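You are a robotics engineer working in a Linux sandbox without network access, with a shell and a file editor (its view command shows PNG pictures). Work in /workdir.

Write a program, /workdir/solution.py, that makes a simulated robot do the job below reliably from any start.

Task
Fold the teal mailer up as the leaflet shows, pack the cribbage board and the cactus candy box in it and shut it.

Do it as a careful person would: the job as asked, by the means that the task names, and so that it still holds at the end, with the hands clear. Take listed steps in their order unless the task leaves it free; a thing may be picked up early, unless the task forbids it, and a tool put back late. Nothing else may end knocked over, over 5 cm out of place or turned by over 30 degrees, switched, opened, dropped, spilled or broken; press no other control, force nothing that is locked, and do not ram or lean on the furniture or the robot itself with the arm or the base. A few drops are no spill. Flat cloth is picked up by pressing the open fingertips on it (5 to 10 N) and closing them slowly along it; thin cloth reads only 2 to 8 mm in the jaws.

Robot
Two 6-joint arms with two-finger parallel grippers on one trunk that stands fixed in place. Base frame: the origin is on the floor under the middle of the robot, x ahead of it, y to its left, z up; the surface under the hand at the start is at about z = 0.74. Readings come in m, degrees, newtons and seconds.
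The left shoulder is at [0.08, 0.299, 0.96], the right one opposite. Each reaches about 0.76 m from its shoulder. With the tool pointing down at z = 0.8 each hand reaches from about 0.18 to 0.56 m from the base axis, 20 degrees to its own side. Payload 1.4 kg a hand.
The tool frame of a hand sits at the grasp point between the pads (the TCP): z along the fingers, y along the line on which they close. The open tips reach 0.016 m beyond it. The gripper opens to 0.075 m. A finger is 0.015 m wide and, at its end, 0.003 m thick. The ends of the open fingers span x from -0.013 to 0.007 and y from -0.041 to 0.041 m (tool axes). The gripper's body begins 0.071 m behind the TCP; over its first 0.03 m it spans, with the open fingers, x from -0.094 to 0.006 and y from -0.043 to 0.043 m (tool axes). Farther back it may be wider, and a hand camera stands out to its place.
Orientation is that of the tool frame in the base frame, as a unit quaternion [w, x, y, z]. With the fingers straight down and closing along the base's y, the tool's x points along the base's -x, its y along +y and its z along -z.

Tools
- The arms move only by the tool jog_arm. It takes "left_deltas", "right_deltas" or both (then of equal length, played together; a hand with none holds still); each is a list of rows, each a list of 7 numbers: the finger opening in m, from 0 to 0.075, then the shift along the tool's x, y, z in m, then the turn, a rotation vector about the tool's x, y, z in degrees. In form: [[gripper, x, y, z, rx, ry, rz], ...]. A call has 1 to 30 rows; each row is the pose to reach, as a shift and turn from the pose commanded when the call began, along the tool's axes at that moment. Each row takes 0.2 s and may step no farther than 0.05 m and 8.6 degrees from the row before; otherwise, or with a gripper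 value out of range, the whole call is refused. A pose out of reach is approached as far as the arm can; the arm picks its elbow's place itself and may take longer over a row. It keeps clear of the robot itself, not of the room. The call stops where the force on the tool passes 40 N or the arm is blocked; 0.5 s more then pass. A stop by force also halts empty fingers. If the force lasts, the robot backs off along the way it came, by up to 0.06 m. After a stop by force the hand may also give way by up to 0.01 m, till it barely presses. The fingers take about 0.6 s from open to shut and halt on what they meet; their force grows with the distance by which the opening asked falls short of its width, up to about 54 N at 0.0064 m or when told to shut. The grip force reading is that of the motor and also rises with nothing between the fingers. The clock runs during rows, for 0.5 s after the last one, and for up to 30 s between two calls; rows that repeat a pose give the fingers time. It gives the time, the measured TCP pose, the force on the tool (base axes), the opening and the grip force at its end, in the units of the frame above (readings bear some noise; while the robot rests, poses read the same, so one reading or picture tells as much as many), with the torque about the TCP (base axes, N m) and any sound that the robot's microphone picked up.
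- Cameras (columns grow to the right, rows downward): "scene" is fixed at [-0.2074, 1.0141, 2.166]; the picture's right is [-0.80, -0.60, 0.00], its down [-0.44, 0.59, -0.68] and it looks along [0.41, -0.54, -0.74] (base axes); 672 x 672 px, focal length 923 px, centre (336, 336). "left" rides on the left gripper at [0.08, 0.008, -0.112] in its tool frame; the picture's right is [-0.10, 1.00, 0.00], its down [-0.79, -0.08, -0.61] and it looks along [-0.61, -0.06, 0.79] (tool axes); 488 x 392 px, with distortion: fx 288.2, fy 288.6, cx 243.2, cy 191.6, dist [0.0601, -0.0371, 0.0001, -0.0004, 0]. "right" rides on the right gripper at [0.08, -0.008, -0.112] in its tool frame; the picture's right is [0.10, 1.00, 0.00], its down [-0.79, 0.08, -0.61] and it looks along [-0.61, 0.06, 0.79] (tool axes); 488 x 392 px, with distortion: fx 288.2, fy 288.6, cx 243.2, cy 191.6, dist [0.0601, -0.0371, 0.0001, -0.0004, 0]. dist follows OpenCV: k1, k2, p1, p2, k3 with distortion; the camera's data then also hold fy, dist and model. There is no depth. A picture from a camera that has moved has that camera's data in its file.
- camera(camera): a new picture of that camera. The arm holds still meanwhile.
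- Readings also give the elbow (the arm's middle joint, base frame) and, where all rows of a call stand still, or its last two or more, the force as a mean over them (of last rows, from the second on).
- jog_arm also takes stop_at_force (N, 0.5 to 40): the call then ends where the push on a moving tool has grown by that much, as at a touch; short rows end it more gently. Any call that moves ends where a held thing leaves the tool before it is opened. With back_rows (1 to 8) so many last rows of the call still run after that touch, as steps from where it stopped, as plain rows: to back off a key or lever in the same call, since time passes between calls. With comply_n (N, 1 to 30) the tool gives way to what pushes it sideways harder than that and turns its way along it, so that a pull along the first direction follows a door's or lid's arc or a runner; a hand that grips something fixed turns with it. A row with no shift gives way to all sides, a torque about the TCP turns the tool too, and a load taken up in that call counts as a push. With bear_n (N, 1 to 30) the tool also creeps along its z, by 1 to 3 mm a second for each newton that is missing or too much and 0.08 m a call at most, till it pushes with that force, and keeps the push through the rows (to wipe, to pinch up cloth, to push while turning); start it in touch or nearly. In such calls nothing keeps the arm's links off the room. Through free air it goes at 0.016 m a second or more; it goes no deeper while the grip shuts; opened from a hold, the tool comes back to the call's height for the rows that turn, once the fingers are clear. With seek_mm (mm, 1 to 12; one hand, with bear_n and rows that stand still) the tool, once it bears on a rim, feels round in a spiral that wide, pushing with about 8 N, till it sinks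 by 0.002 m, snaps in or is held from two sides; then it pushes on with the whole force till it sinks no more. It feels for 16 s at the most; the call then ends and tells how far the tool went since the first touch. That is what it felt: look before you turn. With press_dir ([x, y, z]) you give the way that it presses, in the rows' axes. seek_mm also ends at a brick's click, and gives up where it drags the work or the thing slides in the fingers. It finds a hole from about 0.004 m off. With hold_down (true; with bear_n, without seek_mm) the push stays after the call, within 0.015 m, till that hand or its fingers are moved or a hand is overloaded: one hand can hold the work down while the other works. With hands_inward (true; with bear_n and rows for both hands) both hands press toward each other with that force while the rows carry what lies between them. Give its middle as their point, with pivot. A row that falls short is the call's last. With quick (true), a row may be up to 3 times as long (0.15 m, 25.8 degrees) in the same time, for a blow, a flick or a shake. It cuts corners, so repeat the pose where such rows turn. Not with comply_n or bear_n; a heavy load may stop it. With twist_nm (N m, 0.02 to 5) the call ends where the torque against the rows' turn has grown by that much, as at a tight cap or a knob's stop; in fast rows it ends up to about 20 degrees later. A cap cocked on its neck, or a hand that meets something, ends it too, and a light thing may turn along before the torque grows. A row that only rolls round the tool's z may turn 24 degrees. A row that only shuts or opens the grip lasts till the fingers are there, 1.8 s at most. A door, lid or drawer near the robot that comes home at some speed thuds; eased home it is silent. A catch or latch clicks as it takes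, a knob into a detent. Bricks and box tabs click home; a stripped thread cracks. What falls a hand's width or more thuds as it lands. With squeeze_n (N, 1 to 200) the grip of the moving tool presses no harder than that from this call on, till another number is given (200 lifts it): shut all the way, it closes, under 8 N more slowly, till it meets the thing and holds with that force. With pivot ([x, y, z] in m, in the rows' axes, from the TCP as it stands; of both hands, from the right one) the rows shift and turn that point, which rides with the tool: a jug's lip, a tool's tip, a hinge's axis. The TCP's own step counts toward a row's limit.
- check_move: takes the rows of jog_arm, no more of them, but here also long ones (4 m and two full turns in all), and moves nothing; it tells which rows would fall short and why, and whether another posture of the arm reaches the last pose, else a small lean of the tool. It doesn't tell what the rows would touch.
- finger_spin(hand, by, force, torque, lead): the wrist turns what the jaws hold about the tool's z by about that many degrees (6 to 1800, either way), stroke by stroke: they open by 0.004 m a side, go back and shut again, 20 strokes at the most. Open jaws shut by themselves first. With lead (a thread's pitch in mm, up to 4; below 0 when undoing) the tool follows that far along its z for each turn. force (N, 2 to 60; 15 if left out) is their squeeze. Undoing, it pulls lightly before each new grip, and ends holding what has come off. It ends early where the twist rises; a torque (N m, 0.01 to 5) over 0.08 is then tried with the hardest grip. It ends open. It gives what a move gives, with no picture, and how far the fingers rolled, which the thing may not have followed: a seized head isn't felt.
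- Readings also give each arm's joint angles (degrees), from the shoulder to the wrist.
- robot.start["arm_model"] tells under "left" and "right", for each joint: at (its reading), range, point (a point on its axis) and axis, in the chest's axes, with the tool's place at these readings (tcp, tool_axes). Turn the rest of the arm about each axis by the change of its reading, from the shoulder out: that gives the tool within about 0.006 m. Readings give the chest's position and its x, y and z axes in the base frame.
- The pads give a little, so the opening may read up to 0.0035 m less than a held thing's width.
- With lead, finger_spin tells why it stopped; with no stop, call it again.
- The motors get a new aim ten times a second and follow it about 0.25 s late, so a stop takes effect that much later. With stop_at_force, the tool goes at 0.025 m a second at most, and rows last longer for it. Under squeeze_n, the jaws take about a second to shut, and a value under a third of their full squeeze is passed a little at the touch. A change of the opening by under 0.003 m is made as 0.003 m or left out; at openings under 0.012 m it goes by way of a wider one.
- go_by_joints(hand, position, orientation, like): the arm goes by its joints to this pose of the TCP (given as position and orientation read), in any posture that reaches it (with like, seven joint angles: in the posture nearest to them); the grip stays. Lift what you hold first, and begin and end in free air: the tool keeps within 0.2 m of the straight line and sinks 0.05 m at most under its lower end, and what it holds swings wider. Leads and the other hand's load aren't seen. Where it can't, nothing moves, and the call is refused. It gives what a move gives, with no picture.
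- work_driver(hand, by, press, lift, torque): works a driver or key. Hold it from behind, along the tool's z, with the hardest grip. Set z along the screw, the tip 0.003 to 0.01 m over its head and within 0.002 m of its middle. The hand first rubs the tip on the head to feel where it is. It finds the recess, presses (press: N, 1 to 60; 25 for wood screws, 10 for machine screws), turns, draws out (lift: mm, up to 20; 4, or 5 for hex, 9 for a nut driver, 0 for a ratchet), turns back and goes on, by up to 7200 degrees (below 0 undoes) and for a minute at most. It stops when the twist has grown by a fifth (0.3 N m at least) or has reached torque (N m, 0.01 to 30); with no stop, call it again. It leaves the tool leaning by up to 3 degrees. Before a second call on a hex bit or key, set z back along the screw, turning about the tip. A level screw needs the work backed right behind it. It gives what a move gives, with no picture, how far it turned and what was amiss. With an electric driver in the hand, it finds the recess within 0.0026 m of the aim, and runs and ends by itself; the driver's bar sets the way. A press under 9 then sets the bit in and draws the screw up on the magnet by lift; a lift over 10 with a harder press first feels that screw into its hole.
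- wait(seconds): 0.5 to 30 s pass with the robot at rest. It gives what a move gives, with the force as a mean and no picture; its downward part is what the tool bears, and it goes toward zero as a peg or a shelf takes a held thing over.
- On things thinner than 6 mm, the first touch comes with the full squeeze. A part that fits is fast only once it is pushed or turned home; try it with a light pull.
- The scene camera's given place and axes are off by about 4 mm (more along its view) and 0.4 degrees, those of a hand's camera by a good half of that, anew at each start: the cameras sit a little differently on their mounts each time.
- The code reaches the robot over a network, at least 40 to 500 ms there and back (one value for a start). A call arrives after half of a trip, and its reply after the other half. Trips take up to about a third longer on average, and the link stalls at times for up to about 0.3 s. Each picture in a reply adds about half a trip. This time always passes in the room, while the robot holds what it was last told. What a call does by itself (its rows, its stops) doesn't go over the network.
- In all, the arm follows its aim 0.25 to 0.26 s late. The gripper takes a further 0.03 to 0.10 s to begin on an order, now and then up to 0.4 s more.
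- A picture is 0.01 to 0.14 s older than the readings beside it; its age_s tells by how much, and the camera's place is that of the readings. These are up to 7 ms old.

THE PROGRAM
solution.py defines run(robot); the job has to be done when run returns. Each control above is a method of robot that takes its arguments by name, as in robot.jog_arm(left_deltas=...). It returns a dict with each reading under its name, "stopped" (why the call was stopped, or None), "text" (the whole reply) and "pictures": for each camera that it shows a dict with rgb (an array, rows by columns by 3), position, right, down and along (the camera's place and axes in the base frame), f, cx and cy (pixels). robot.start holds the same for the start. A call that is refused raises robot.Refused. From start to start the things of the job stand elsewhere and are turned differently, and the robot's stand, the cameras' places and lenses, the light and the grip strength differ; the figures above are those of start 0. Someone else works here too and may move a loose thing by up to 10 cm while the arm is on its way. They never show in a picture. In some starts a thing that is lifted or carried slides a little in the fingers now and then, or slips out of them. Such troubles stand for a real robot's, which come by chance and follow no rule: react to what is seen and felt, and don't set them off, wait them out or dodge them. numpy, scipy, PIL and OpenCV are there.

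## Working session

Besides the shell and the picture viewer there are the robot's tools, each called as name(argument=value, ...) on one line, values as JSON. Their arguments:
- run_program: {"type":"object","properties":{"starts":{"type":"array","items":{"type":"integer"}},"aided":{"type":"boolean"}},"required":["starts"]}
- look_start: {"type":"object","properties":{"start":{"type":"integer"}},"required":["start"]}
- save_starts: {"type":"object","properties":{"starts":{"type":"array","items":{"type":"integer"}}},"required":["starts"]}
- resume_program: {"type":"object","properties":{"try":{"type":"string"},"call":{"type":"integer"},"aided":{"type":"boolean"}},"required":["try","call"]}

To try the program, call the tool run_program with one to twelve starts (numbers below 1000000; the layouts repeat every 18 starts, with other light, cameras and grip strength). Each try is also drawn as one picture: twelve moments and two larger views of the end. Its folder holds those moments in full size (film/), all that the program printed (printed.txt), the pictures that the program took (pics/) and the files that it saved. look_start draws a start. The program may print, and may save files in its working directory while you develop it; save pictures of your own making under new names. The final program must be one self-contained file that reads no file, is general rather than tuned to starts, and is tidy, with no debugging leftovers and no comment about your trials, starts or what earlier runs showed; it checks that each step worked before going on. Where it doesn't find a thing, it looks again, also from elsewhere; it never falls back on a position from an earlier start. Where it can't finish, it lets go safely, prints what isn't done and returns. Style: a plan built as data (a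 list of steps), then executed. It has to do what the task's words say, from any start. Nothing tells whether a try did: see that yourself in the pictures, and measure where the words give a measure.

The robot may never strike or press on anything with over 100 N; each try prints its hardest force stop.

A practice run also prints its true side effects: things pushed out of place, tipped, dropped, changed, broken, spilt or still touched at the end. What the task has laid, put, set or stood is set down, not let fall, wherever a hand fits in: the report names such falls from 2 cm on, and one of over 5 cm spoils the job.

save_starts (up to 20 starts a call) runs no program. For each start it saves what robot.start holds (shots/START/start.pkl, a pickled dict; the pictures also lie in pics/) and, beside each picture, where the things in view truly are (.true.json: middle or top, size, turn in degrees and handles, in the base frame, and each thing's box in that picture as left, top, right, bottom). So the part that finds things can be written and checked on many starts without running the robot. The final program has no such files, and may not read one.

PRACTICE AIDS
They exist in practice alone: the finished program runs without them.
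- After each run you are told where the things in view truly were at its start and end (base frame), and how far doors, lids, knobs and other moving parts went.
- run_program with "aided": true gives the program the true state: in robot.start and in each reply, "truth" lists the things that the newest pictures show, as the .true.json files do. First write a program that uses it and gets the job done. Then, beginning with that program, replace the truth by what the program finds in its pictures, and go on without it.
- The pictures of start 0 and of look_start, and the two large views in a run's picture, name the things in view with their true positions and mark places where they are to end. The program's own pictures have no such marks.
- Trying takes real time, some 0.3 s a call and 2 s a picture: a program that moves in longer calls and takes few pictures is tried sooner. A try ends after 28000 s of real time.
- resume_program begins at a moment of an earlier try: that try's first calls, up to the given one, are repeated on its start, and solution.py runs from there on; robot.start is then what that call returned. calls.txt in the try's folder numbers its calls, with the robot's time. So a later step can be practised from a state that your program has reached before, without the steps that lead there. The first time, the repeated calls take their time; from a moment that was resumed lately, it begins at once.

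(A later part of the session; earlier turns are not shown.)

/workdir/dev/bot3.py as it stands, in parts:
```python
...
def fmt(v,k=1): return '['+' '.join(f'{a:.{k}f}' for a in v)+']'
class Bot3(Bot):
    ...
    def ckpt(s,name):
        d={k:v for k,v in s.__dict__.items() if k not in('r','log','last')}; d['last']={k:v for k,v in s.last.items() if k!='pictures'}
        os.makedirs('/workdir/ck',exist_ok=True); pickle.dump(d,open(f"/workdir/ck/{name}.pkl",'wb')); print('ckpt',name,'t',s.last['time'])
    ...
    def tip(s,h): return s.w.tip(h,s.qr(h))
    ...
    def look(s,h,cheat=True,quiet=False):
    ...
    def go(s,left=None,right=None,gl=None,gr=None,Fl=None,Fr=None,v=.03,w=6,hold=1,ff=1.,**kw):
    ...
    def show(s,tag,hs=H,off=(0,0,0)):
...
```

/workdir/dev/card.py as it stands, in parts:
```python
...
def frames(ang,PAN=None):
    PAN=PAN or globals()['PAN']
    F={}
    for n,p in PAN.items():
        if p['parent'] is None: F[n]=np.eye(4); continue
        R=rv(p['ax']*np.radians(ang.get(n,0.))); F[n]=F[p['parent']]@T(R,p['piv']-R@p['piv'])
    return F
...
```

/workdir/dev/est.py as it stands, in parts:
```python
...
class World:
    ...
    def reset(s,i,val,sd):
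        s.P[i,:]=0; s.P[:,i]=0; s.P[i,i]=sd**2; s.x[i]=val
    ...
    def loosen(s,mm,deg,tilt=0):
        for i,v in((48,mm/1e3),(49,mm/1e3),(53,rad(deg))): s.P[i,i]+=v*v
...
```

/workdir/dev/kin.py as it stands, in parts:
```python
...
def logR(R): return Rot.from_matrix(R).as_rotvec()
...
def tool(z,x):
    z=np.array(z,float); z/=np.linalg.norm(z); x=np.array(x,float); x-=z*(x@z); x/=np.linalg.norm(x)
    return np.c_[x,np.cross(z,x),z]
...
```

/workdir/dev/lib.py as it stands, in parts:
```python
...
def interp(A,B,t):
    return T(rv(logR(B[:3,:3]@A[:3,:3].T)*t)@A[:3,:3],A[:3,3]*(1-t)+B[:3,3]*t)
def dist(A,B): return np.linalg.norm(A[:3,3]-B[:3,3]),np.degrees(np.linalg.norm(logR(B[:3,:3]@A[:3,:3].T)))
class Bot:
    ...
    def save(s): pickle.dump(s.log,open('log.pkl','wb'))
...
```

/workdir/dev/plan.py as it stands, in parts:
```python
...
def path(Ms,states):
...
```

```bash
cd /workdir; cat dev/hand.py dev/plan.py; cat /tmp/e.py; cat solution.py
```

```text
import numpy as np
from kin import *
def boxv(x,y,z): return np.array([(a,b,c) for a in x for b in y for c in z],float)
def cyl(a,b,r,n=10):
    a=np.array(a,float);b=np.array(b,float); d=(b-a)/np.linalg.norm(b-a); u=np.cross(d,[.3,.5,.8]); u/=np.linalg.norm(u); v=np.cross(d,u)
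    ring=r*(np.outer(np.cos(np.arange(n)*2*np.pi/n),u)+np.outer(np.sin(np.arange(n)*2*np.pi/n),v)); return np.r_[a+ring,b+ring]
SEC=[(0,-7,7,3),(-25,-20,7,6),(-50,-48,7,13),(-72,-92,7,26),(-86,-92,7,26)]
def hand_parts(gap,h):
    """convex pieces in the fingertip frame, m"""
    P={}
    for s in(1,-1):
        for k,(a,b) in enumerate(zip(SEC,SEC[1:])):
            P[f"f{'+' if s>0 else '-'}{k}"]=np.concatenate([boxv(c[1:3],(s*gap*500,s*(gap*500+c[3])),c[:1]) for c in(a,b)])
    P['rail']=boxv((-94,6),(-43,43),(-87,-108))
    P['body']=cyl((-44,0,-100),(-44,0,-215),32)
    c=8 if h=='left' else -8
    P['stalk']=cyl((-20,c,-135),(80,c,-135),6,6)
    P['cam']=boxv((66,98),(c-15,c+15),(-122,-152))
    return {k:v/1000 for k,v in P.items()}
def arm_parts(arm,q):
    M,J,p=arm.fk(q,True); A=J[3:].T
    up=np.cross(A[2],p[3]-p[2]); up/=np.linalg.norm(up)
    return dict(upper=cyl(p[1],p[2],.042),elbow=cyl(p[2]-A[2]*.05,p[2]+A[2]*.05,.042),fore=cyl(p[2]-up*.05,p[3],.036),j4=cyl(p[3]-A[3]*.04,p[3]+A[3]*.04,.035),j5=cyl(p[4],p[4]+A[4]*np.sign(A[4]@(p[4]-p[5]))*.055,.036))
import numpy as np, pickle, cv2
from kin import *; from card import PAN,frames; from hand import *
from scipy.spatial import ConvexHull, cKDTree
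from functools import lru_cache
rad=np.radians; TIP=T(None,[0,0,.016]); H=('left','right')
_st=pickle.load(open('/workdir/shots/0/start.pkl','rb')); ARM={h:Arm(_st,h) for h in H}
KJ=np.array([80,80,80,5,5,5.])
def ori(az,lx=0,ly=0): return rv(rad([-ly,lx,0]))@tool((0,0,-1),(np.cos(rad(az)),np.sin(rad(az)),0))
def pose(p,o,off=(0,0,0)): return T(ori(*o),np.array(p,float)/1000)@T(None,-np.array(off,float)/1000)
def surf(v,step):
    out=[v]
    for t in ConvexHull(v).simplices:
        a,b,c=v[t]; n=int(np.ceil(max(np.linalg.norm(b-a),np.linalg.norm(c-a),np.linalg.norm(c-b))/step))
        i,j=np.meshgrid(np.arange(n+1),np.arange(n+1)); k=i+j<=n; out.append(a+np.outer(i[k],b-a)/n+np.outer(j[k],c-a)/n)
    p=np.concatenate(out); _,i=np.unique(np.round(p/step*1.3),axis=0,return_index=True); return np.r_[v,p[i]]
@lru_cache(None)
def cloud(g,h):
    P=hand_parts(g/1000,h); pts=[surf(v,.004 if k[0]=='f' and k[2] in'01' else .008) for k,v in P.items()]
    return np.concatenate(pts),np.concatenate([[k]*len(p) for k,p in zip(P,pts)])
EDG={}
for n,p in PAN.items():
    e=np.roll(p['poly'],-1,0)-p['poly']; nn=np.c_[e[:,1],-e[:,0]]; nn/=np.linalg.norm(nn,axis=1)[:,None]; EDG[n]=(nn,(p['poly']*nn).sum(1))
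def panel_dist(P,F):
    D=[]
    for n,f in F.items():
        L=(P-f[:3,3])@f[:3,:3]; d2=(L[:,:2]@EDG[n][0].T-EDG[n][1]).max(1); dz=np.abs(L[:,2]-.0015)-.0015
        D.append(np.hypot(np.maximum(d2,0),np.maximum(dz,0))+np.minimum(np.maximum(d2,dz),0))
    D.append(P[:,2]); return np.array(D)
def capsules(h,q):
    M,J,p=ARM[h].fk(q,True); A=J[3:].T; G=M@TIP; up=np.cross(A[2],p[3]-p[2]); up/=np.linalg.norm(up); ln=lambda a,b,r,n:[(*(a+(b-a)*t),r) for t in np.linspace(0,1,n)]
    s=A[4]*np.sign(A[4]@(p[4]-p[5]))
    return np.array(ln(p[1],p[2],.045,6)+ln(p[2]-up*.05,p[3],.04,9)+ln(p[3]-A[3]*.015,p[3]+A[3]*.015,.042,2)+ln(p[4]+s*.015,p[4]+s*.035,.04,2))
def solve(h,G,q=None):
    q1,e=ARM[h].ik(G@inv(TIP),q,n=40)
    if e>1e-3 and q is not None: q1,e=ARM[h].ik(G@inv(TIP),None,n=40)
    return q1,e
def margin(h,q): l=ARM[h].lim; return np.degrees(np.minimum(q-l[:,0],l[:,1]-q))
def check(M,ang,hands,qs=None):
    """hands: {h:(pose in box frame, gap mm, force in box frame)} -> dict of (value, what)"""
    F=frames(ang); names=list(F)+['table']; r={}; W={}; qs={} if qs is None else qs
    for h,(G,g,Fo) in hands.items():
        c,lab=cloud(int(g),h); P=c@G[:3,:3].T+G[:3,3]; far=np.linalg.norm(c,axis=1) if g<10 else -c[:,2]
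        D=panel_dist(P,F)*1000; k=far>.012; need=np.minimum(far*1000/60,1)[k]; S=D[:,k]/need; i,j=np.unravel_index(S.argmin(),S.shape)
        r[h[0]+'card']=(S[i,j],f'{lab[k][j]}/{names[i]}'); r[h[0]+'pen']=(np.maximum(10-S.min(0),0).mean(),'')
        q,e=solve(h,M@G,qs.get(h)); qs[h]=q
        Mq,J,_=ARM[h].fk(q,True); Jt=J[:3]+np.cross(J[3:].T,Mq[:3,2]*.016).T; qc=q+Jt.T@(M[:3,:3]@np.array(Fo,float))/KJ
        m=np.minimum(margin(h,q),margin(h,qc)); m[2]=min(m[2],np.degrees(min(q[2],qc[2]))-25); r[h[0]+'joint']=(m.min()-e*1000,f'J{m.argmin()+1}')
        Gc=ARM[h].fk(qc)@TIP; Pw=np.r_[P@M[:3,:3].T+M[:3,3],(c@Gc[:3,:3].T+Gc[:3,3])[far>.05]][::2]; cap=np.r_[capsules(h,q),capsules(h,qc)]; W[h]=(Pw,cap)
        A=np.r_[np.c_[Pw,np.zeros(len(Pw))],cap[np.r_[6:19,25:38]]]
        r[h[0]+'shelf']=((np.hypot(np.maximum(A[:,0]-.14,0),np.maximum(np.abs(A[:,2]-.87)-.025,0))-A[:,3]).min()*1000,'')
        cb=(cap[6:19,:3]-M[:3,3])@M[:3,:3]; Dc=(panel_dist(cb,F)-cap[6:19,3])*1000; r[h[0]+'arm']=(Dc.min(),names[Dc.min(1).argmin()])
    if len(W)==2:
        (a,ca),(b,cb)=W.values(); ta,tb=cKDTree(a),cKDTree(b)
        d=[ta.query(b,distance_upper_bound=.06)[0].min(),(ta.query(cb[:,:3])[0]-cb[:,3]).min(),(tb.query(ca[:,:3])[0]-ca[:,3]).min(),(np.linalg.norm(ca[:,None,:3]-cb[None,:,:3],axis=2)-ca[:,None,3]-cb[None,:,3]).min()]
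        r['hands']=(min(min(d),.06)*1000,['hh','hL-aR','hR-aL','aa'][int(np.argmin(d))])
    return r
WANT=dict(card=12,joint=10,shelf=25,arm=20,ands=22)
def path(Ms,states):
    worst={}; cost=0
    for M in Ms:
        qs={}
        for k,(ang,hands) in enumerate(states):
            for n,(v,w) in check(M,ang,hands,qs).items():
                if n[1:]=='pen': cost+=v*20; continue
                cost+=max(0,1-v/WANT[n[1:]])**2 if v>-WANT[n[1:]] else 4-v/WANT[n[1:]]
                if n not in worst or v<worst[n][0]: worst[n]=(v,w,k)
    return cost,worst
def report(w): return ' '.join(f'{n}={v:.0f}({t}@{k})' for n,(v,t,k) in w.items() if v<2*WANT[n[1:]])
def optimise(Ms,make,x0,sd,reg=.02,n=250,seed=0):
    rng=np.random.default_rng(seed); x0=np.array(x0,float); sd=np.array(sd,float)
    f=lambda x:path(Ms,make(x))[0]+reg*(((x-x0)/sd)**2).sum(); x=x0.copy(); c=f(x); s=.6
    for i in range(n):
        y=x+s*sd*rng.normal(size=len(x))*(rng.random(len(x))<.5); d=f(y)
        if d<c: x,c=y,d; s=min(1,s*1.4)
        else: s=max(.08,s*.96)
    x=np.round(x); c,w=path(Ms,make(x)); print(x.astype(int).tolist(),round(c,2),report(w),flush=True); return x
def boxpose(x,y,yaw): return T(Rz(yaw),(x,y,.74))
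def at(ang,n,x,y,z=0): return (frames(ang)[n]@[x/1000,y/1000,z/1000,1])[:3]*1000
def draw(M,states,out='/workdir/pics/a.png',views=((0,0),(90,0),(0,89)),sc=.75):
    rows=[]
    for az,el in views:
        V=Rx(el-90)@Rz(-az); row=[]
        for ang,hands in states:
            im=np.full((330,400,3),235,np.uint8); items=[]
            for n,f in frames(ang).items():
                p=PAN[n]['poly']; items.append((np.r_[np.c_[p,0*p[:,0]],np.c_[p,0*p[:,0]+.003]]@f[:3,:3].T+f[:3,3],(150,150,40)))
            for h,(G,g,_) in hands.items():
                col=(90,90,220) if h=='left' else (220,120,90); q,_=solve(h,M@G); Mi=inv(M)
                items+=[(v@G[:3,:3].T+G[:3,3],col) for v in hand_parts(g/1000,h).values()]+[(v@Mi[:3,:3].T+Mi[:3,3],col) for k,v in arm_parts(ARM[h],q).items() if k[0]=='j']
            for v,col in sorted([(v@V.T,c) for v,c in items],key=lambda t:t[0][:,2].mean()):
                hull=cv2.convexHull(np.c_[200+v[:,0]*1000*sc,(300 if el<45 else 190)-v[:,1]*1000*sc].astype(np.int32)); o=im.copy(); cv2.fillPoly(o,[hull],col); im=cv2.addWeighted(o,.55,im,.45,0); cv2.polylines(im,[hull],True,(30,30,30),1)
            row.append(im)
        rows.append(np.hstack(row))
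    cv2.imwrite(out,np.vstack(rows))
import sys,time; sys.path.insert(0,'/workdir/dev')
from plan import *
def B(x):
    out=[]
    for k,a in enumerate((0,25,55,85,108)):
        e=min(1,a/20); ang=dict(bw=a,l=13*e); t=a/108
        p=at(ang,'llw',-95,203.5 if a<40 else 190,0 if a<40 else -2)+[0,2,0]
        o=np.array(x[0:3])*(1-t)+np.array(x[3:6])*t
        F=(frames(ang)['l'][:3,:3]@[0,-4 if a<40 else 0,2*e])
        out.append((ang,dict(left=(pose(p,o),0,F),right=(pose((x[9],x[10],4),x[6:9]),0,(0,0,-20)))))
    return out
for yaw,pos in((-90,(.33,.04)),(-65,(.35,.04))):
    Ms=[boxpose(*pos,yaw)]; t=time.time()
    x=optimise(Ms,B,[350,-10,5,330,-25,0,0,25,-35,0,-15],[25,20,6,30,20,20,40,20,20,10,10]); print(time.time()-t)
draw(Ms[0],[B(x)[i] for i in(0,2,4)])
import sys; sys.path.insert(0,'/workdir/dev')
from bot3 import *
def run(robot):
    b=Bot3(robot); P=b.P
    b.go(left=P((-100,-60,150),(0,0,-1),(0,-1,0)),right=P((100,-60,150),(0,0,-1),(0,-1,0))); b.look('left'); b.look('right')
    L=T(tool((.3,-.95,-.22),(0,0,1)),(.33,.10,.93))
    b.go(left=T(DOWN,(.33,.25,.93)),right=T(DOWN,(.40,-.08,.77))); b.go(left=L); b.look('left'); b.look('right')
    for a,g in((15,.075),(105,.075),(105,0),(150,.075),(60,0)):
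        R=Rz(a)@DOWN; b.go(right=T(R,np.array([.40,-.08,.77])+R[:,0]*.03),gr=g,hold=3); b.look('right'); b.look('left'); b.log[-1]['tips']={h:b.tip(h) for h in H}; b.log[-1]['mount']=b.w.mount('left',inv(b.pose('left')@TIP)@campose(b.log[-1]['pic']))
    b.cam('scene'); b.save()
```

View /workdir/start0/pics/000_scene.png

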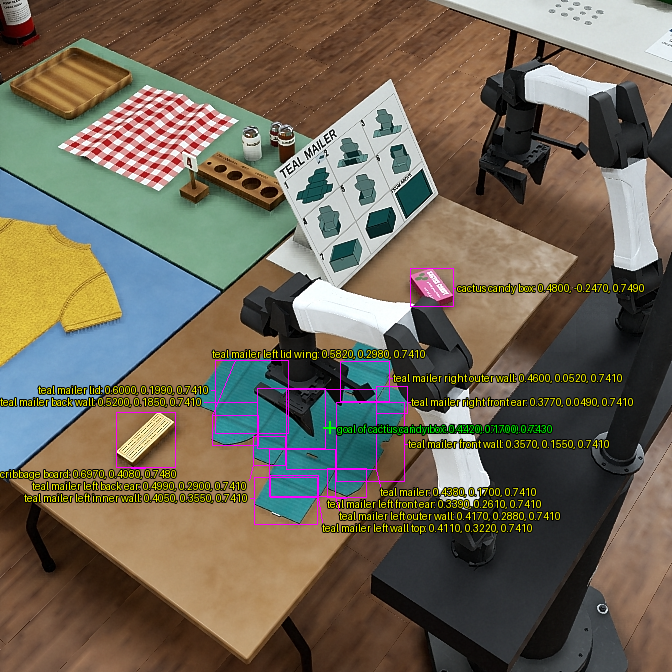

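```bash
cd /workdir; cat >> dev/bot3.py <<'EOF'
def ori(az,lx=0,ly=0): return rv(rad([-ly,lx,0]))@tool((0,0,-1),(np.cos(rad(az)),np.sin(rad(az)),0))
def pose(p,o,off=(0,0,0)): return T(ori(*o),np.array(p,float)/1000)@T(None,-np.array(off,float)/1000)
def boxpose(x,y,yaw): return T(Rz(yaw),(x,y,.74))
def at(ang,n,x,y,z=0): return (frames(ang)[n]@[x/1000,y/1000,z/1000,1])[:3]*1000
def Q(s,p,o,off=(0,0,0)): return s.M@pose(p,o,off)
Bot3.Q=Q
def where(s):
    M=s.M; t=s.seen.get('teal mailer',{}); print('  box est',fmt(M[:3,3]*1000),round(np.degrees(np.arctan2(M[1,0],M[0,0])),1),'true',t.get('centre'),t.get('yaw'))
Bot3.where=where
def cheat_box(s):
    t=s.seen['teal mailer']; w=s.w
    for i,v,sd in((48,t['centre'][0],.002),(49,t['centre'][1],.002),(53,rad(t['yaw']),rad(1))): w.reset(i,v,sd)
Bot3.cheat_box=cheat_box
EOF
cat > solution.py <<'EOF'
import sys; sys.path.insert(0,'/workdir/dev')
from bot3 import *
def run(robot):
    b=Bot3(robot); Q=b.Q
    b.go(left=Q((-110,-40,130),(270,0,0)),right=Q((110,-40,130),(270,0,0))); b.look('left'); b.look('right')
    b.go(right=T(DOWN,(.36,-.25,.88))@TIP,left=Q((0,0,40),(270,0,0))); b.look('left')
    b.go(left=Q((0,0,12),(270,0,0))); b.look('left'); b.show('above','left'.split())
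    b.go(left=Q((0,0,3),(270,0,0)),Fl=(0,0,-6),v=.005); b.show('press',['left'])
    Mt=boxpose(.35,.04,-65); M0=b.M
    for k in range(1,7):
        b.go(left=interp(M0,Mt,k/6)@pose((0,0,3),(270,0,0)),v=.01,w=4); b.show('drag',['left'])
    b.go(Fl=(0,0,0)); b.show('rel',['left'])
    b.go(left=T(None,(0,0,.04))@b.tip('left')); b.show('up',['left'])
    b.cheat_box(); b.look('left'); b.where()
    b.ckpt('a'); b.save()
EOF
```

```text
(no output)
```

run_program(starts=[11], aided=true)

```text
start 11: the program ran to its end; ended at 20 s after 17 calls; force stops 0; side effects: none; picture: runs/015_start11/film.png
truly, at the start (base frame, m): teal mailer middle [0.408, 0.015, 0.741], turned -99.0 degrees; cribbage board middle [0.529, 0.264, 0.748], turned 51.0 degrees; teal mailer inside top [0.412, 0.014, 0.743], turned -99.0 degrees; cactus candy box middle [0.23, -0.163, 0.749], turned 91.0 degrees; teal mailer right front ear middle [0.31, -0.079, 0.741], turned to -0.0 degrees (shut 90.0, open 0.0); teal mailer right outer wall middle [0.389, -0.104, 0.741], turned to -0.0 degrees (shut 90.0, open 0.0); teal mailer right wall top middle [0.383, -0.138, 0.741], turned to -0.0 degrees (shut 90.0, open 0.0); teal mailer right inner wall middle [0.378, -0.172, 0.741], turned to -0.0 degrees (shut 90.0, open 0.0); teal mailer front wall middle [0.326, 0.028, 0.741], turned to 0.0 degrees (shut 90.0, open 0.0); teal mailer right back ear middle [0.471, -0.104, 0.741], turned to 0.0 degrees (shut 90.0, open 0.0); teal mailer back wall middle [0.49, 0.001, 0.741], turned to -0.0 degrees (shut 90.0, open 0.0); teal mailer left front ear middle [0.344, 0.134, 0.741], turned to -0.0 degrees (shut 90.0, open 0.0); teal mailer right lid wing middle [0.554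, -0.11, 0.741], turned to 0.0 degrees (shut 90.0, open 0.0); teal mailer left outer wall middle [0.427, 0.133, 0.741], turned to -0.0 degrees (shut 90.0, open 0.0); teal mailer lid middle [0.57, -0.011, 0.741], turned to -0.0 degrees (shut 90.0, open 0.0); teal mailer left back ear middle [0.505, 0.108, 0.741], turned to 0.0 degrees (shut 90.0, open 0.0)
truly, at the end (base frame, m): teal mailer middle [0.368, 0.024, 0.742], turned -95.0 degrees; cribbage board middle [0.529, 0.264, 0.748], turned 51.0 degrees; teal mailer inside top [0.372, 0.024, 0.743], turned -95.0 degrees; cactus candy box middle [0.23, -0.163, 0.749], turned 91.0 degrees; teal mailer front wall middle [0.286, 0.031, 0.742], turned to 0.1 degrees (shut 90.0, open 0.0); teal mailer back wall middle [0.451, 0.017, 0.741], turned to 0.0 degrees (shut 90.0, open 0.0); teal mailer left outer wall middle [0.378, 0.144, 0.742], turned to 0.1 degrees (shut 90.0, open 0.0); teal mailer left front ear middle [0.296, 0.138, 0.742], turned to 0.0 degrees (shut 90.0, open 0.0); teal mailer left back ear middle [0.458, 0.125, 0.742], turned to 0.0 degrees (shut 90.0, open 0.0); teal mailer left wall top middle [0.381, 0.179, 0.742], turned to 0.0 degrees (shut 90.0, open 0.0); teal mailer right outer wall middle [0.358, -0.095, 0.742], turned to 0.0 degrees (shut 90.0, open 0.0); teal mailer right front ear middle [0.278, -0.076, 0.742], turned to 0.0 degrees (shut 90.0, open 0.0); teal mailer right inner wall middle [0.352, -0.164, 0.742], turned to 0.0 degrees (shut 90.0, open 0.0); teal mailer right back ear middle [0.44, -0.09, 0.742], turned to 0.0 degrees (shut 90.0, open 0.0); teal mailer right wall top middle [0.355, -0.13, 0.742], turned to 0.0 degrees (shut 90.0, open 0.0); teal mailer left inner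 wall middle [0.384, 0.213, 0.742], turned to 0.0 degrees (shut 90.0, open 0.0)
truly, parts that move: teal mailer right front ear turns from 90 (shut) to 0 (open) degrees: -0 at the start, -0 to -0 on the way, 0 at the end; teal mailer right outer wall turns from 90 (shut) to 0 (open) degrees: -0 at the start, -0 to 0.1 on the way, 0 at the end; teal mailer right wall top turns from 90 (shut) to 0 (open) degrees: -0 at the start, -0 to -0 on the way, 0 at the end; teal mailer right inner wall turns from 90 (shut) to 0 (open) degrees: -0 at the start, -0 to -0 on the way, 0 at the end; teal mailer front wall turns from 90 (shut) to 0 (open) degrees: 0 at the start, 0 to 0.1 on the way, 0.1 at the end; teal mailer right back ear turns from 90 (shut) to 0 (open) degrees: 0 at the start, 0 to 0 on the way, 0 at the end; teal mailer back wall turns from 90 (shut) to 0 (open) degrees: -0 at the start, -0 to -0 on the way, 0 at the end; teal mailer left front ear turns from 90 (shut) to 0 (open) degrees: -0 at the start, -0 to -0 on the way, 0 at the end
  look1 l 342/399 chi3 [7.6 -0.3 1.0] 
  look2 r 311/395 chi1 [0.0 1.0 0.2] 
  look3 l 160/341 chi2 [-0.5 -2.0 -3.1] 
  look4 l 105/312 chi0 [-0.2 0.1 0.0] 
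above |l[-0.6 1.6 12.7] e[-0.3 1.5 0.7] F[-0.2 0.2 0.6] 
press |l[0.1 3.6 2.8] e[0.1 3.6 -0.2] F[-1.2 -0.8 9.2] 
drag |l[-1.0 5.6 3.2] e[1.7 16.2 0.2] F[0.6 2.2 6.2] 
drag |l[-2.7 8.1 4.1] e[2.6 29.4 1.1] F[-0.2 1.6 5.4] 
drag |l[-4.6 3.8 5.1] e[3.3 35.7 2.1] F[0.6 3.7 5.8] |M[-0 -6 1] 1 t0 
drag |l[-7.7 -5.7 5.4] e[2.9 36.8 2.4] F[2.9 3.9 5.8] |M[-1 -15 1] 2 t0 
drag |l[-12.6 -16.5 5.7] e[0.6 36.6 2.7] F[1.3 3.6 5.6] |M[-2 -26 1] 3 t0 
drag |l[-15.8 -28.2 5.7] e[0.0 35.6 2.7] F[0.4 2.9 5.3] |M[-3 -38 1] 4 t0 
rel |l[-18.3 -57.4 5.3] e[-2.4 6.3 2.3] F[0.1 1.0 -0.1] |M[-3 -41 2] 4 t0 
up |l[-21.0 -56.5 45.8] e[-2.6 1.0 0.6] F[0.4 -0.6 -0.3] |M[-3 -41 2] 4 t0 
  look5 l 248/354 chi1 [1.6 -2.8 0.3] 
  box est [368.4 24.2 740.0] -94.9 true [0.368, 0.024, 0.742] -95.0
ckpt a t 19.4
```

```bash
cd /workdir; cat >> dev/bot3.py <<'EOF'
def drag2(b,Mt,N=4,mu=.6,r=.09):
    M0=b.M; th=np.degrees(logR(Mt[:3,:3]@M0[:3,:3].T)[2]); u=Rz(-th/2)@[0,r,0]
    loc={h:inv(M0)@np.r_[M0[:3,3]+s*u+[0,0,.003],1] for h,s in zip(H,(1,-1))}
    R={'left':ori(170),'right':ori(190)}
    G=lambda M,h,dz=0:T(R[h],(M@loc[h])[:3]+[0,0,dz])
    b.go(**{h:G(M0,h,.05) for h in H},gl=0,gr=0); b.look('left',quiet=True); b.look('right',quiet=True)
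    b.go(**{h:G(M0,h,.004) for h in H}); b.go(**{h:G(M0,h) for h in H},Fl=(0,0,-N),Fr=(0,0,-N),v=.005)
    loc={h:inv(M0)@np.r_[b.tip(h)[:2,3],.743,1] for h in H}
    for it in range(3):
        p={h:b.tip(h)[:3,3] for h in H}; a=loc['left']-loc['right']; c=p['left']-p['right']
        yaw=np.degrees(np.arctan2(c[1],c[0])-np.arctan2(a[1],a[0])); mid=(p['left']+p['right'])/2-Rz(yaw)@(loc['left']+loc['right'])[:3]/2
        M1=boxpose(mid[0],mid[1],yaw); d=dist(M1,Mt); print('  drag',fmt(mid*1000),round(yaw,1))
        if d[0]<.005 and d[1]<2: break
        n=max(1,int(d[1]/8)); Ms=[interp(M1,Mt,k/n) for k in range(n+1)]
        F={h:[] for h in H}
        for h in H:
            for A,B in zip(Ms,Ms[1:]):
                v=((B-A)@loc[h])[:3]; v[2]=0; v=v/max(np.linalg.norm(v),.003)*mu*N+[0,0,-N]; F[h].append(b.M[:3,:3].T@v)
        b.go(**{h:[G(M,h) for M in Ms] for h in H},Fl=[F['left'][0]]+F['left'],Fr=[F['right'][0]]+F['right'],v=.015); b.show('drag')
    cur={h:T(R[h],b.tip(h)[:3,3]) for h in H}
    b.go(**cur,Fl=(0,0,-N),Fr=(0,0,-N),hold=0); b.go(**{h:T(None,(0,0,.05))@cur[h] for h in H},Fl=(0,0,0),Fr=(0,0,0))
    w=b.w; w.x[48:50]=mid[:2]; w.x[53]=rad(yaw); w.loosen(5,3); b.look('left'); b.look('right'); b.where()
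EOF
cat > solution.py <<'EOF'
import sys; sys.path.insert(0,'/workdir/dev')
from bot3 import *
def run(robot):
    b=Bot3(robot); Q=b.Q
    b.go(left=Q((-110,-40,130),(270,0,0)),right=Q((110,-40,130),(270,0,0))); b.look('left'); b.look('right')
    drag2(b,boxpose(.35,.04,-65))
    b.ckpt('a'); 
    oR=(37,46,-22); oL=(327,-17,5); oL2=(340,-20,18)
    b.go(left=Q((-100,150,70),oL),right=Q((60,-45,80),(0,20,-10)))
    b.go(left=Q((-95,220,25),oL),right=Q((34,-35,25),oR)); b.look('left'); b.look('right')
    b.go(left=Q((-95,218,8),oL),right=Q((34,-35,9),oR)); b.look('left'); b.look('right'); b.show('near')
    b.ckpt('b'); b.save()
EOF
```

```text
(no output)
```

run_program(starts=[11], aided=true)

```text
start 11: the program ran to its end; ended at 26 s after 22 calls; force stops 0; side effects: none; picture: runs/016_start11/film.png
truly, at the start (base frame, m): teal mailer middle [0.408, 0.015, 0.741], turned -99.0 degrees; cribbage board middle [0.529, 0.264, 0.748], turned 51.0 degrees; teal mailer inside top [0.412, 0.014, 0.743], turned -99.0 degrees; cactus candy box middle [0.23, -0.163, 0.749], turned 91.0 degrees; teal mailer right front ear middle [0.31, -0.079, 0.741], turned to -0.0 degrees (shut 90.0, open 0.0); teal mailer right outer wall middle [0.389, -0.104, 0.741], turned to -0.0 degrees (shut 90.0, open 0.0); teal mailer right wall top middle [0.383, -0.138, 0.741], turned to -0.0 degrees (shut 90.0, open 0.0); teal mailer right inner wall middle [0.378, -0.172, 0.741], turned to -0.0 degrees (shut 90.0, open 0.0); teal mailer front wall middle [0.326, 0.028, 0.741], turned to 0.0 degrees (shut 90.0, open 0.0); teal mailer right back ear middle [0.471, -0.104, 0.741], turned to 0.0 degrees (shut 90.0, open 0.0); teal mailer back wall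 middle [0.49, 0.001, 0.741], turned to -0.0 degrees (shut 90.0, open 0.0); teal mailer left front ear middle [0.344, 0.134, 0.741], turned to -0.0 degrees (shut 90.0, open 0.0); teal mailer right lid wing middle [0.554, -0.11, 0.741], turned to 0.0 degrees (shut 90.0, open 0.0); teal mailer left outer wall middle [0.427, 0.133, 0.741], turned to -0.0 degrees (shut 90.0, open 0.0); teal mailer lid middle [0.57, -0.011, 0.741], turned to -0.0 degrees (shut 90.0, open 0.0); teal mailer left back ear middle [0.505, 0.108, 0.741], turned to 0.0 degrees (shut 90.0, open 0.0)
truly, at the end (base frame, m): teal mailer middle [0.382, 0.054, 0.742], turned -83.0 degrees; cribbage board middle [0.53, 0.264, 0.748], turned 51.0 degrees; teal mailer inside top [0.386, 0.054, 0.743], turned -83.0 degrees; cactus candy box middle [0.23, -0.163, 0.749], turned 91.0 degrees; teal mailer left lid wing middle [0.533, 0.172, 0.742], turned to 0.0 degrees (shut 90.0, open 0.0); teal mailer right front ear middle [0.313, -0.063, 0.742], turned to 0.1 degrees (shut 90.0, open 0.0); teal mailer front wall middle [0.299, 0.044, 0.742], turned to -0.0 degrees (shut 90.0, open 0.0); teal mailer left back ear middle [0.45, 0.17, 0.742], turned to 0.1 degrees (shut 90.0, open 0.0); teal mailer right outer wall middle [0.395, -0.066, 0.742], turned to 0.0 degrees (shut 90.0, open 0.0); teal mailer right wall top middle [0.399, -0.1, 0.742], turned to 0.0 degrees (shut 90.0, open 0.0); teal mailer lid middle [0.545, 0.072, 0.742], turned to 0.0 degrees (shut 90.0, open 0.0); teal mailer right inner wall middle [0.403, -0.134, 0.742], turned to 0.0 degrees (shut 90.0, open 0.0); teal mailer back wall middle [0.464, 0.063, 0.742], turned to -0.0 degrees (shut 90.0, open 0.0); teal mailer tuck flap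 middle [0.622, 0.081, 0.742], turned to 0.0 degrees (shut 90.0, open 0.0); teal mailer right back ear middle [0.475, -0.044, 0.742], turned to 0.1 degrees (shut 90.0, open 0.0); teal mailer left outer wall middle [0.368, 0.173, 0.742], turned to 0.0 degrees (shut 90.0, open 0.0)
truly, parts that move: teal mailer right front ear turns from 90 (shut) to 0 (open) degrees: -0 at the start, -0 to 0.1 on the way, 0.1 at the end; teal mailer right outer wall turns from 90 (shut) to 0 (open) degrees: -0 at the start, -0 to -0 on the way, 0 at the end; teal mailer right wall top turns from 90 (shut) to 0 (open) degrees: -0 at the start, -0 to -0 on the way, 0 at the end; teal mailer right inner wall turns from 90 (shut) to 0 (open) degrees: -0 at the start, -0 to -0 on the way, 0 at the end; teal mailer front wall turns from 90 (shut) to 0 (open) degrees: 0 at the start, 0 to 0.1 on the way, -0 at the end; teal mailer right back ear turns from 90 (shut) to 0 (open) degrees: 0 at the start, 0 to 0.1 on the way, 0.1 at the end; teal mailer back wall turns from 90 (shut) to 0 (open) degrees: -0 at the start, -0 to -0 on the way, -0 at the end; teal mailer left front ear turns from 90 (shut) to 0 (open) degrees: -0 at the start, -0 to 0.1 on the way, -0 at the end
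  look1 l 343/399 chi3 [7.5 -0.3 0.9] 
  look2 r 314/394 chi1 [0.0 0.7 0.1] 
  drag [409.8 14.2 739.9] -99.3
drag |l[-101.8 -110.8 2.7] e[-3.5 -9.3 -0.1] F[-0.3 3.4 4.2] |r[47.1 -26.8 2.7] e[-16.7 -1.6 -0.2] F[1.7 -1.0 1.9] |M[-26 -36 1] 16 t0 
  drag [346.2 50.8 739.9] -60.8
drag |l[-91.7 -84.2 2.4] e[6.6 17.2 -0.4] F[-1.9 -2.5 5.1] |r[77.7 -23.7 3.2] e[13.9 1.6 0.4] F[-1.6 0.6 4.1] |M[-15 -27 1] 12 t0 
  drag [357.7 28.5 740.0] -70.5
drag |l[-108.4 -119.2 2.6] e[-10.1 -17.8 -0.2] F[-0.3 2.2 3.0] |r[47.4 -22.3 2.8] e[-16.4 3.0 -0.1] F[2.7 -1.2 3.3] |M[-34 -31 1] 16 t0 
  look5 l 11/422 chi1 [0.0 0.0 0.0] BAD
  look6 r 20/342 chi2 [0.0 0.0 0.0] BAD
  box est [357.7 28.5 740.0] -70.5 true [0.382, 0.054, 0.742] -83.0
ckpt a t 16.8
  look7 l 13/97 chi8 [0.0 0.0 0.0] BAD
  look8 r 6/241 chi5 [0.0 0.0 0.0] BAD
  look9 l 12/86 chi8 [0.0 0.0 0.0] BAD
  look10 r 21/224 chi10 [0.0 0.0 0.0] BAD
near |l[-93.8 216.2 8.7] e[1.2 -1.9 0.7] F[-0.2 -0.9 1.3] |r[33.5 -35.2 9.2] e[-0.5 -0.2 0.2] F[-0.3 -0.1 1.9] |M[-35 -32 2] 16 t0 
ckpt b t 25.8
```

```bash
cd /workdir; cat > solution.py <<'EOF'
import sys; sys.path.insert(0,'/workdir/dev')
from bot3 import *
def run(robot):
    b=Bot3(robot); Q=b.Q; o=(270,0,0)
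    b.go(left=Q((-110,-40,130),o),right=Q((110,-40,130),o),gr=0); b.look('left'); b.look('right')
    b.go(right=Q((75,0,20),o),left=Q((-60,0,20),o)); b.look('left'); b.look('right')
    b.go(right=Q((75,0,3),o),Fr=(0,0,-25),v=.01)
    for g,z,N,x in((0,20,0,-60),(0,3,4,-60),(0,3,8,-60),(.04,3,4,-60),(0,0,4,-180)):
        y0=0 if x>-100 else -100
        b.go(left=Q((x,y0,20),o),gl=g,Fl=(0,0,0)); b.go(left=Q((x,y0,z),o),Fl=(0,0,-N),v=.01)
        for s in(-1,1):
            for d in(.8,1):
                b.go(left=Q((x,y0+s*d*(30+N*8)-(15 if N<8 else 0),z),o),v=.02,hold=0); b.show(f'g{g} z{z} N{N}',['left'])
        b.go(left=T(None,(0,0,0))@b.M@pose(np.r_[(inv(b.M)@b.tip('left'))[:2,3]*1000,z],o),Fl=(0,0,0))
        b.go(left=T(None,(0,0,.02))@b.des['left'])
EOF
```

```text
(no output)
```

run_program(starts=[11], aided=true)

```text
start 11: the program ran to its end; ended at 54 s after 47 calls; force stops 0; side effects: prize box right side is still touched; prize box left side is still touched; picture: runs/017_start11/film.png
truly, at the start (base frame, m): teal mailer middle [0.408, 0.015, 0.741], turned -99.0 degrees; cribbage board middle [0.529, 0.264, 0.748], turned 51.0 degrees; teal mailer inside top [0.412, 0.014, 0.743], turned -99.0 degrees; cactus candy box middle [0.23, -0.163, 0.749], turned 91.0 degrees; teal mailer right front ear middle [0.31, -0.079, 0.741], turned to -0.0 degrees (shut 90.0, open 0.0); teal mailer right outer wall middle [0.389, -0.104, 0.741], turned to -0.0 degrees (shut 90.0, open 0.0); teal mailer right wall top middle [0.383, -0.138, 0.741], turned to -0.0 degrees (shut 90.0, open 0.0); teal mailer right inner wall middle [0.378, -0.172, 0.741], turned to -0.0 degrees (shut 90.0, open 0.0); teal mailer front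 wall middle [0.326, 0.028, 0.741], turned to 0.0 degrees (shut 90.0, open 0.0); teal mailer right back ear middle [0.471, -0.104, 0.741], turned to 0.0 degrees (shut 90.0, open 0.0); teal mailer back wall middle [0.49, 0.001, 0.741], turned to -0.0 degrees (shut 90.0, open 0.0); teal mailer left front ear middle [0.344, 0.134, 0.741], turned to -0.0 degrees (shut 90.0, open 0.0); teal mailer right lid wing middle [0.554, -0.11, 0.741], turned to 0.0 degrees (shut 90.0, open 0.0); teal mailer left outer wall middle [0.427, 0.133, 0.741], turned to -0.0 degrees (shut 90.0, open 0.0); teal mailer lid middle [0.57, -0.011, 0.741], turned to -0.0 degrees (shut 90.0, open 0.0); teal mailer left back ear middle [0.505, 0.108, 0.741], turned to 0.0 degrees (shut 90.0, open 0.0)
truly, at the end (base frame, m): teal mailer middle [0.37, 0.09, 0.741], turned -94.0 degrees; cribbage board middle [0.54, 0.277, 0.748], turned 54.0 degrees; teal mailer inside top [0.374, 0.09, 0.743], turned -94.0 degrees; cactus candy box middle [0.23, -0.163, 0.749], turned 91.0 degrees; teal mailer left outer wall middle [0.379, 0.21, 0.741], turned to -0.0 degrees (shut 90.0, open 0.0); teal mailer right wall top middle [0.358, -0.064, 0.741], turned to 0.1 degrees (shut 90.0, open 0.0); teal mailer left front ear middle [0.296, 0.203, 0.742], turned to 0.1 degrees (shut 90.0, open 0.0); teal mailer right outer wall middle [0.361, -0.03, 0.741], turned to -0.0 degrees (shut 90.0, open 0.0); teal mailer left wall top middle [0.381, 0.244, 0.742], turned to 0.6 degrees (shut 90.0, open 0.0); teal mailer right back ear middle [0.443, -0.023, 0.742], turned to 0.2 degrees (shut 90.0, open 0.0); teal mailer right inner wall middle [0.356, -0.098, 0.742], turned to 0.0 degrees (shut 90.0, open 0.0);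 teal mailer left inner wall middle [0.384, 0.278, 0.742], turned to 0.2 degrees (shut 90.0, open 0.0); teal mailer left back ear middle [0.459, 0.191, 0.742], turned to 0.2 degrees (shut 90.0, open 0.0); teal mailer front wall middle [0.287, 0.096, 0.742], turned to 0.3 degrees (shut 90.0, open 0.0); teal mailer right front ear middle [0.28, -0.011, 0.742], turned to 0.2 degrees (shut 90.0, open 0.0); teal mailer right lid wing middle [0.526, -0.022, 0.742], turned to 0.0 degrees (shut 90.0, open 0.0)
truly, parts that move: teal mailer right front ear turns from 90 (shut) to 0 (open) degrees: -0 at the start, -0 to 0.2 on the way, 0.2 at the end; teal mailer right outer wall turns from 90 (shut) to 0 (open) degrees: -0 at the start, -0.1 to 0.2 on the way, -0 at the end; teal mailer right wall top turns from 90 (shut) to 0 (open) degrees: -0 at the start, -0.1 to 0.1 on the way, 0.1 at the end; teal mailer right inner wall turns from 90 (shut) to 0 (open) degrees: -0 at the start, -0 to -0 on the way, 0 at the end; teal mailer front wall turns from 90 (shut) to 0 (open) degrees: 0 at the start, 0 to 0.3 on the way, 0.3 at the end; teal mailer right back ear turns from 90 (shut) to 0 (open) degrees: 0 at the start, 0 to 0.2 on the way, 0.2 at the end; teal mailer back wall turns from 90 (shut) to 0 (open) degrees: -0 at the start, -0 to -0 on the way, 0 at the end; teal mailer left front ear turns from 90 (shut) to 0 (open) degrees: -0 at the start, -0 to 0.1 on the way, 0.1 at the end
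t by 0.009 m and 1.0 degrees)'}
   stopped: None
g0 z3 N4 |l[-58.6 6.7 3.6] e[0.0 0.0 0.0] F[0.5 2.6 4.5] 
   ! {'left hand out of reach, approached as far as the arm can': 'row 1 (row 1: the arm would meet the other arm; short by 0.018 m and 1.0 degrees)'}
   stopped: None
g0 z3 N4 |l[-58.6 6.7 3.5] e[0.0 0.0 0.0] F[1.1 3.1 4.2] 
g0 z3 N4 |l[-59.8 15.4 2.1] e[0.2 -19.2 -0.9] F[-0.3 -4.2 2.0] 
g0 z3 N4 |l[-58.9 24.8 1.4] e[1.1 -22.2 -1.6] F[-0.4 -3.3 2.5] |M[0 2 1] -1 t0 
   ! {'left hand out of reach, approached as far as the arm can': 'row 1 (row 1: the arm would meet the other arm; short by 0.005 m and 0.0 degrees)'}
   stopped: None
g0 z3 N8 |l[-60.8 -12.1 2.5] e[0.0 0.0 0.0] F[-1.3 1.6 16.2] |M[0 2 1] -1 t0 
   ! {'left hand out of reach, approached as far as the arm can': 'row 1 (row 1: the arm would meet the other arm; short by 0.017 m and 1.0 degrees)'}
   stopped: None
g0 z3 N8 |l[-60.8 -12.1 2.4] e[0.0 0.0 0.0] F[-1.1 0.4 15.6] |M[0 2 1] -1 t0 
   IK fails left 0.015 [27. 75. 36. 72. 91. 16.]
g0 z3 N8 |l[-59.0 33.9 3.5] e[1.0 -41.3 0.5] F[1.1 -1.3 13.5] |M[3 20 1] -8 t0 
   IK fails left 0.029 [26. 75. 36. 71. 91. 16.]
g0 z3 N8 |l[-59.3 33.9 2.8] e[0.7 -60.1 -0.2] F[1.4 -2.0 12.2] |M[3 20 1] -8 t0 
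   IK fails left 0.014 [28. 69. 48. 67. 90. 17.]
   ! {'left hand out of reach, approached as far as the arm can': 'row 2 (row 2: the arm would meet the other arm; short by 0.015 m and 0.0 degrees)', 'the left forearm leant on something, up to 9 N': ''}
   stopped: None
g0.04 z3 N4 |l[-48.0 28.2 3.9] e[0.0 0.0 0.0] F[0.3 2.9 16.5] |M[2 19 1] -7 t0 
   ! {'left hand out of reach, approached as far as the arm can': 'row 1 (row 1: the arm would meet the other arm; short by 0.018 m and 1.0 degrees)'}
   stopped: None
g0.04 z3 N4 |l[-48.0 28.2 3.9] e[0.0 0.0 0.0] F[0.4 2.9 16.3] |M[2 19 1] -7 t0 
g0.04 z3 N4 |l[-51.0 27.2 2.8] e[9.0 -7.4 -0.2] F[1.5 1.3 13.8] |M[2 19 1] -7 t0 
g0.04 z3 N4 |l[-50.9 28.9 2.7] e[9.1 -18.1 -0.3] F[0.8 -0.2 12.8] |M[2 19 1] -7 t0 
   ! {'left hand out of reach, approached as far as the arm can': 'row 1 (row 1: the arm would meet the other arm; short by 0.016 m and 1.0 degrees)'}
   stopped: None
g0 z0 N4 |l[-180.6 -102.8 1.3] e[-0.6 61.8 1.3] F[-0.7 5.0 23.7] |M[-68 -49 2] 5 t0 
g0 z0 N4 |l[-180.6 -103.1 1.3] e[-0.6 73.9 1.3] F[0.3 6.0 22.5] |M[-68 -49 2] 5 t0 
g0 z0 N4 |l[-180.7 -95.8 2.1] e[-0.7 -30.4 2.1] F[3.9 -1.0 24.9] |M[-68 -49 2] 5 t0 
g0 z0 N4 |l[-180.6 -95.4 2.2] e[-0.6 -42.4 2.2] F[4.5 -2.0 24.1] |M[-68 -49 2] 5 t0
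```

```bash
cd /workdir; head -c 3500 runs/017_start11/printed.txt | cut -c1-260
```

```text
  look1 l 343/399 chi3 [7.5 -0.3 0.9] 
  look2 r 265/394 chi1 [0.0 0.6 -0.0] 
  look3 l 132/321 chi1 [-0.6 -1.7 -2.1] 
  look4 r 113/305 chi1 [1.0 1.1 -1.2] 
   ! {'the left forearm leant on something, up to 11 N': '', 'stopped in row 2 (right hand)': 'the arm was blocked (hand on something outside); the commanded pose is now the measured one'}
   stopped: stopped in row 2 (right hand): the arm was blocked (hand on something outside); the commanded pose is now the measured one
g0 z20 N0 |l[-61.5 -12.0 16.1] e[0.0 0.0 0.0] F[-0.1 -0.3 0.2] 
   ! {'left hand out of reach, approached as far as the arm can': 'row 1 (row 1: the arm would meet the other arm; short by 0.01 m and 1.0 degrees)'}
   stopped: None
g0 z20 N0 |l[-62.8 -16.5 10.6] e[0.0 0.0 0.0] F[0.8 2.4 -0.3] 
g0 z20 N0 |l[-58.7 10.0 28.9] e[1.3 1.0 8.9] F[0.2 -0.2 0.9] 
g0 z20 N0 |l[-59.5 13.9 26.0] e[0.5 -1.1 6.0] F[-0.5 -1.9 -0.1] 
   ! {'left hand out of reach, approached as far as the arm can': 'row 1 (row 1: the arm would meet the other arm; short by 0.009 m and 1.0 degrees)'}
   stopped: None
g0 z3 N4 |l[-58.6 6.7 3.6] e[0.0 0.0 0.0] F[0.5 2.6 4.5] 
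   ! {'left hand out of reach, approached as far as the arm can': 'row 1 (row 1: the arm would meet the other arm; short by 0.018 m and 1.0 degrees)'}
   stopped: None
g0 z3 N4 |l[-58.6 6.7 3.5] e[0.0 0.0 0.0] F[1.1 3.1 4.2] 
g0 z3 N4 |l[-59.8 15.4 2.1] e[0.2 -19.2 -0.9] F[-0.3 -4.2 2.0] 
g0 z3 N4 |l[-58.9 24.8 1.4] e[1.1 -22.2 -1.6] F[-0.4 -3.3 2.5] |M[0 2 1] -1 t0 
   ! {'left hand out of reach, approached as far as the arm can': 'row 1 (row 1: the arm would meet the other arm; short by 0.005 m and 0.0 degrees)'}
   stopped: None
g0 z3 N8 |l[-60.8 -12.1 2.5] e[0.0 0.0 0.0] F[-1.3 1.6 16.2] |M[0 2 1] -1 t0 
   ! {'left hand out of reach, approached as far as the arm can': 'row 1 (row 1: the arm would meet the other arm; short by 0.017 m and 1.0 degrees)'}
   stopped: None
g0 z3 N8 |l[-60.8 -12.1 2.4] e[0.0 0.0 0.0] F[-1.1 0.4 15.6] |M[0 2 1] -1 t0 
   IK fails left 0.015 [27. 75. 36. 72. 91. 16.]
g0 z3 N8 |l[-59.0 33.9 3.5] e[1.0 -41.3 0.5] F[1.1 -1.3 13.5] |M[3 20 1] -8 t0 
   IK fails left 0.029 [26. 75. 36. 71. 91. 16.]
g0 z3 N8 |l[-59.3 33.9 2.8] e[0.7 -60.1 -0.2] F[1.4 -2.0 12.2] |M[3 20 1] -8 t0 
   IK fails left 0.014 [28. 69. 48. 67. 90. 17.]
   ! {'left hand out of reach, approached as far as the arm can': 'row 2 (row 2: the arm would meet the other arm; short by 0.015 m and 0.0 degrees)', 'the left forearm leant on something, up to 9 N': ''}
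   stopped: None
g0.04 z3 N4 |l[-48.0 28.2 3.9] e[0.0 0.0 0.0] F[0.3 2.9 16.5] |M[2 19 1] -7 t0 
   ! {'left hand out of reach, approached as far as the arm can': 'row 1 (row 1: the arm would meet the other arm; short by 0.018 m and 1.0 degrees)'}
   stopped: None
g0.04 z3 N4 |l[-48.0 28.2 3.9] e[0.0 0.0 0.0] F[0.4 2.9 16.3] |M[2 19 1] -7 t0 
g0.04 z3 N4 |l[-51.0 27.2 2.8] e[9.0 -7.4 -0.2] F[1.5 1.3 13.8] |M[2 19 1] -7 t0 
g0.04 z3 N4 |l[-50.9 28.9 2.7] e[9.1 -18.1 -0.3] F[0.8 -0.2 12.8] |M[2 19 1] -7 t0 
   ! {'left hand out of reach, approached as far as the arm can': 'row 1 (row 1: the arm would meet the other arm; short by 0.016 m and 1.0 degrees)'}
   stopped: None
g0 z0 N4 |l[-180.6 -102.8 1.3] e[-0.6 61.8 1.3] F[-0.7 5.0 23.7] |M[-68 -49 2] 5 t0 
g0 z0 N4 |l[-180.6 -103.1 1.3] e[-0.6 73.9 1.3] F[0.3 6.0 22.5] |M[-68 -49 2] 5 t0 
g0 z0 N4 |l[-180.7 -95.8 2.1] e[-0.7 -30.4 2.1] F[3.9 -1.0 24.9] |M[-68 -49 2] 5 t0 
g0 z0 N4 |l[-180.6 -95.4 2.2] e[-0.6 -42.4 2.2] F[4.5 -2.0 24.1
```

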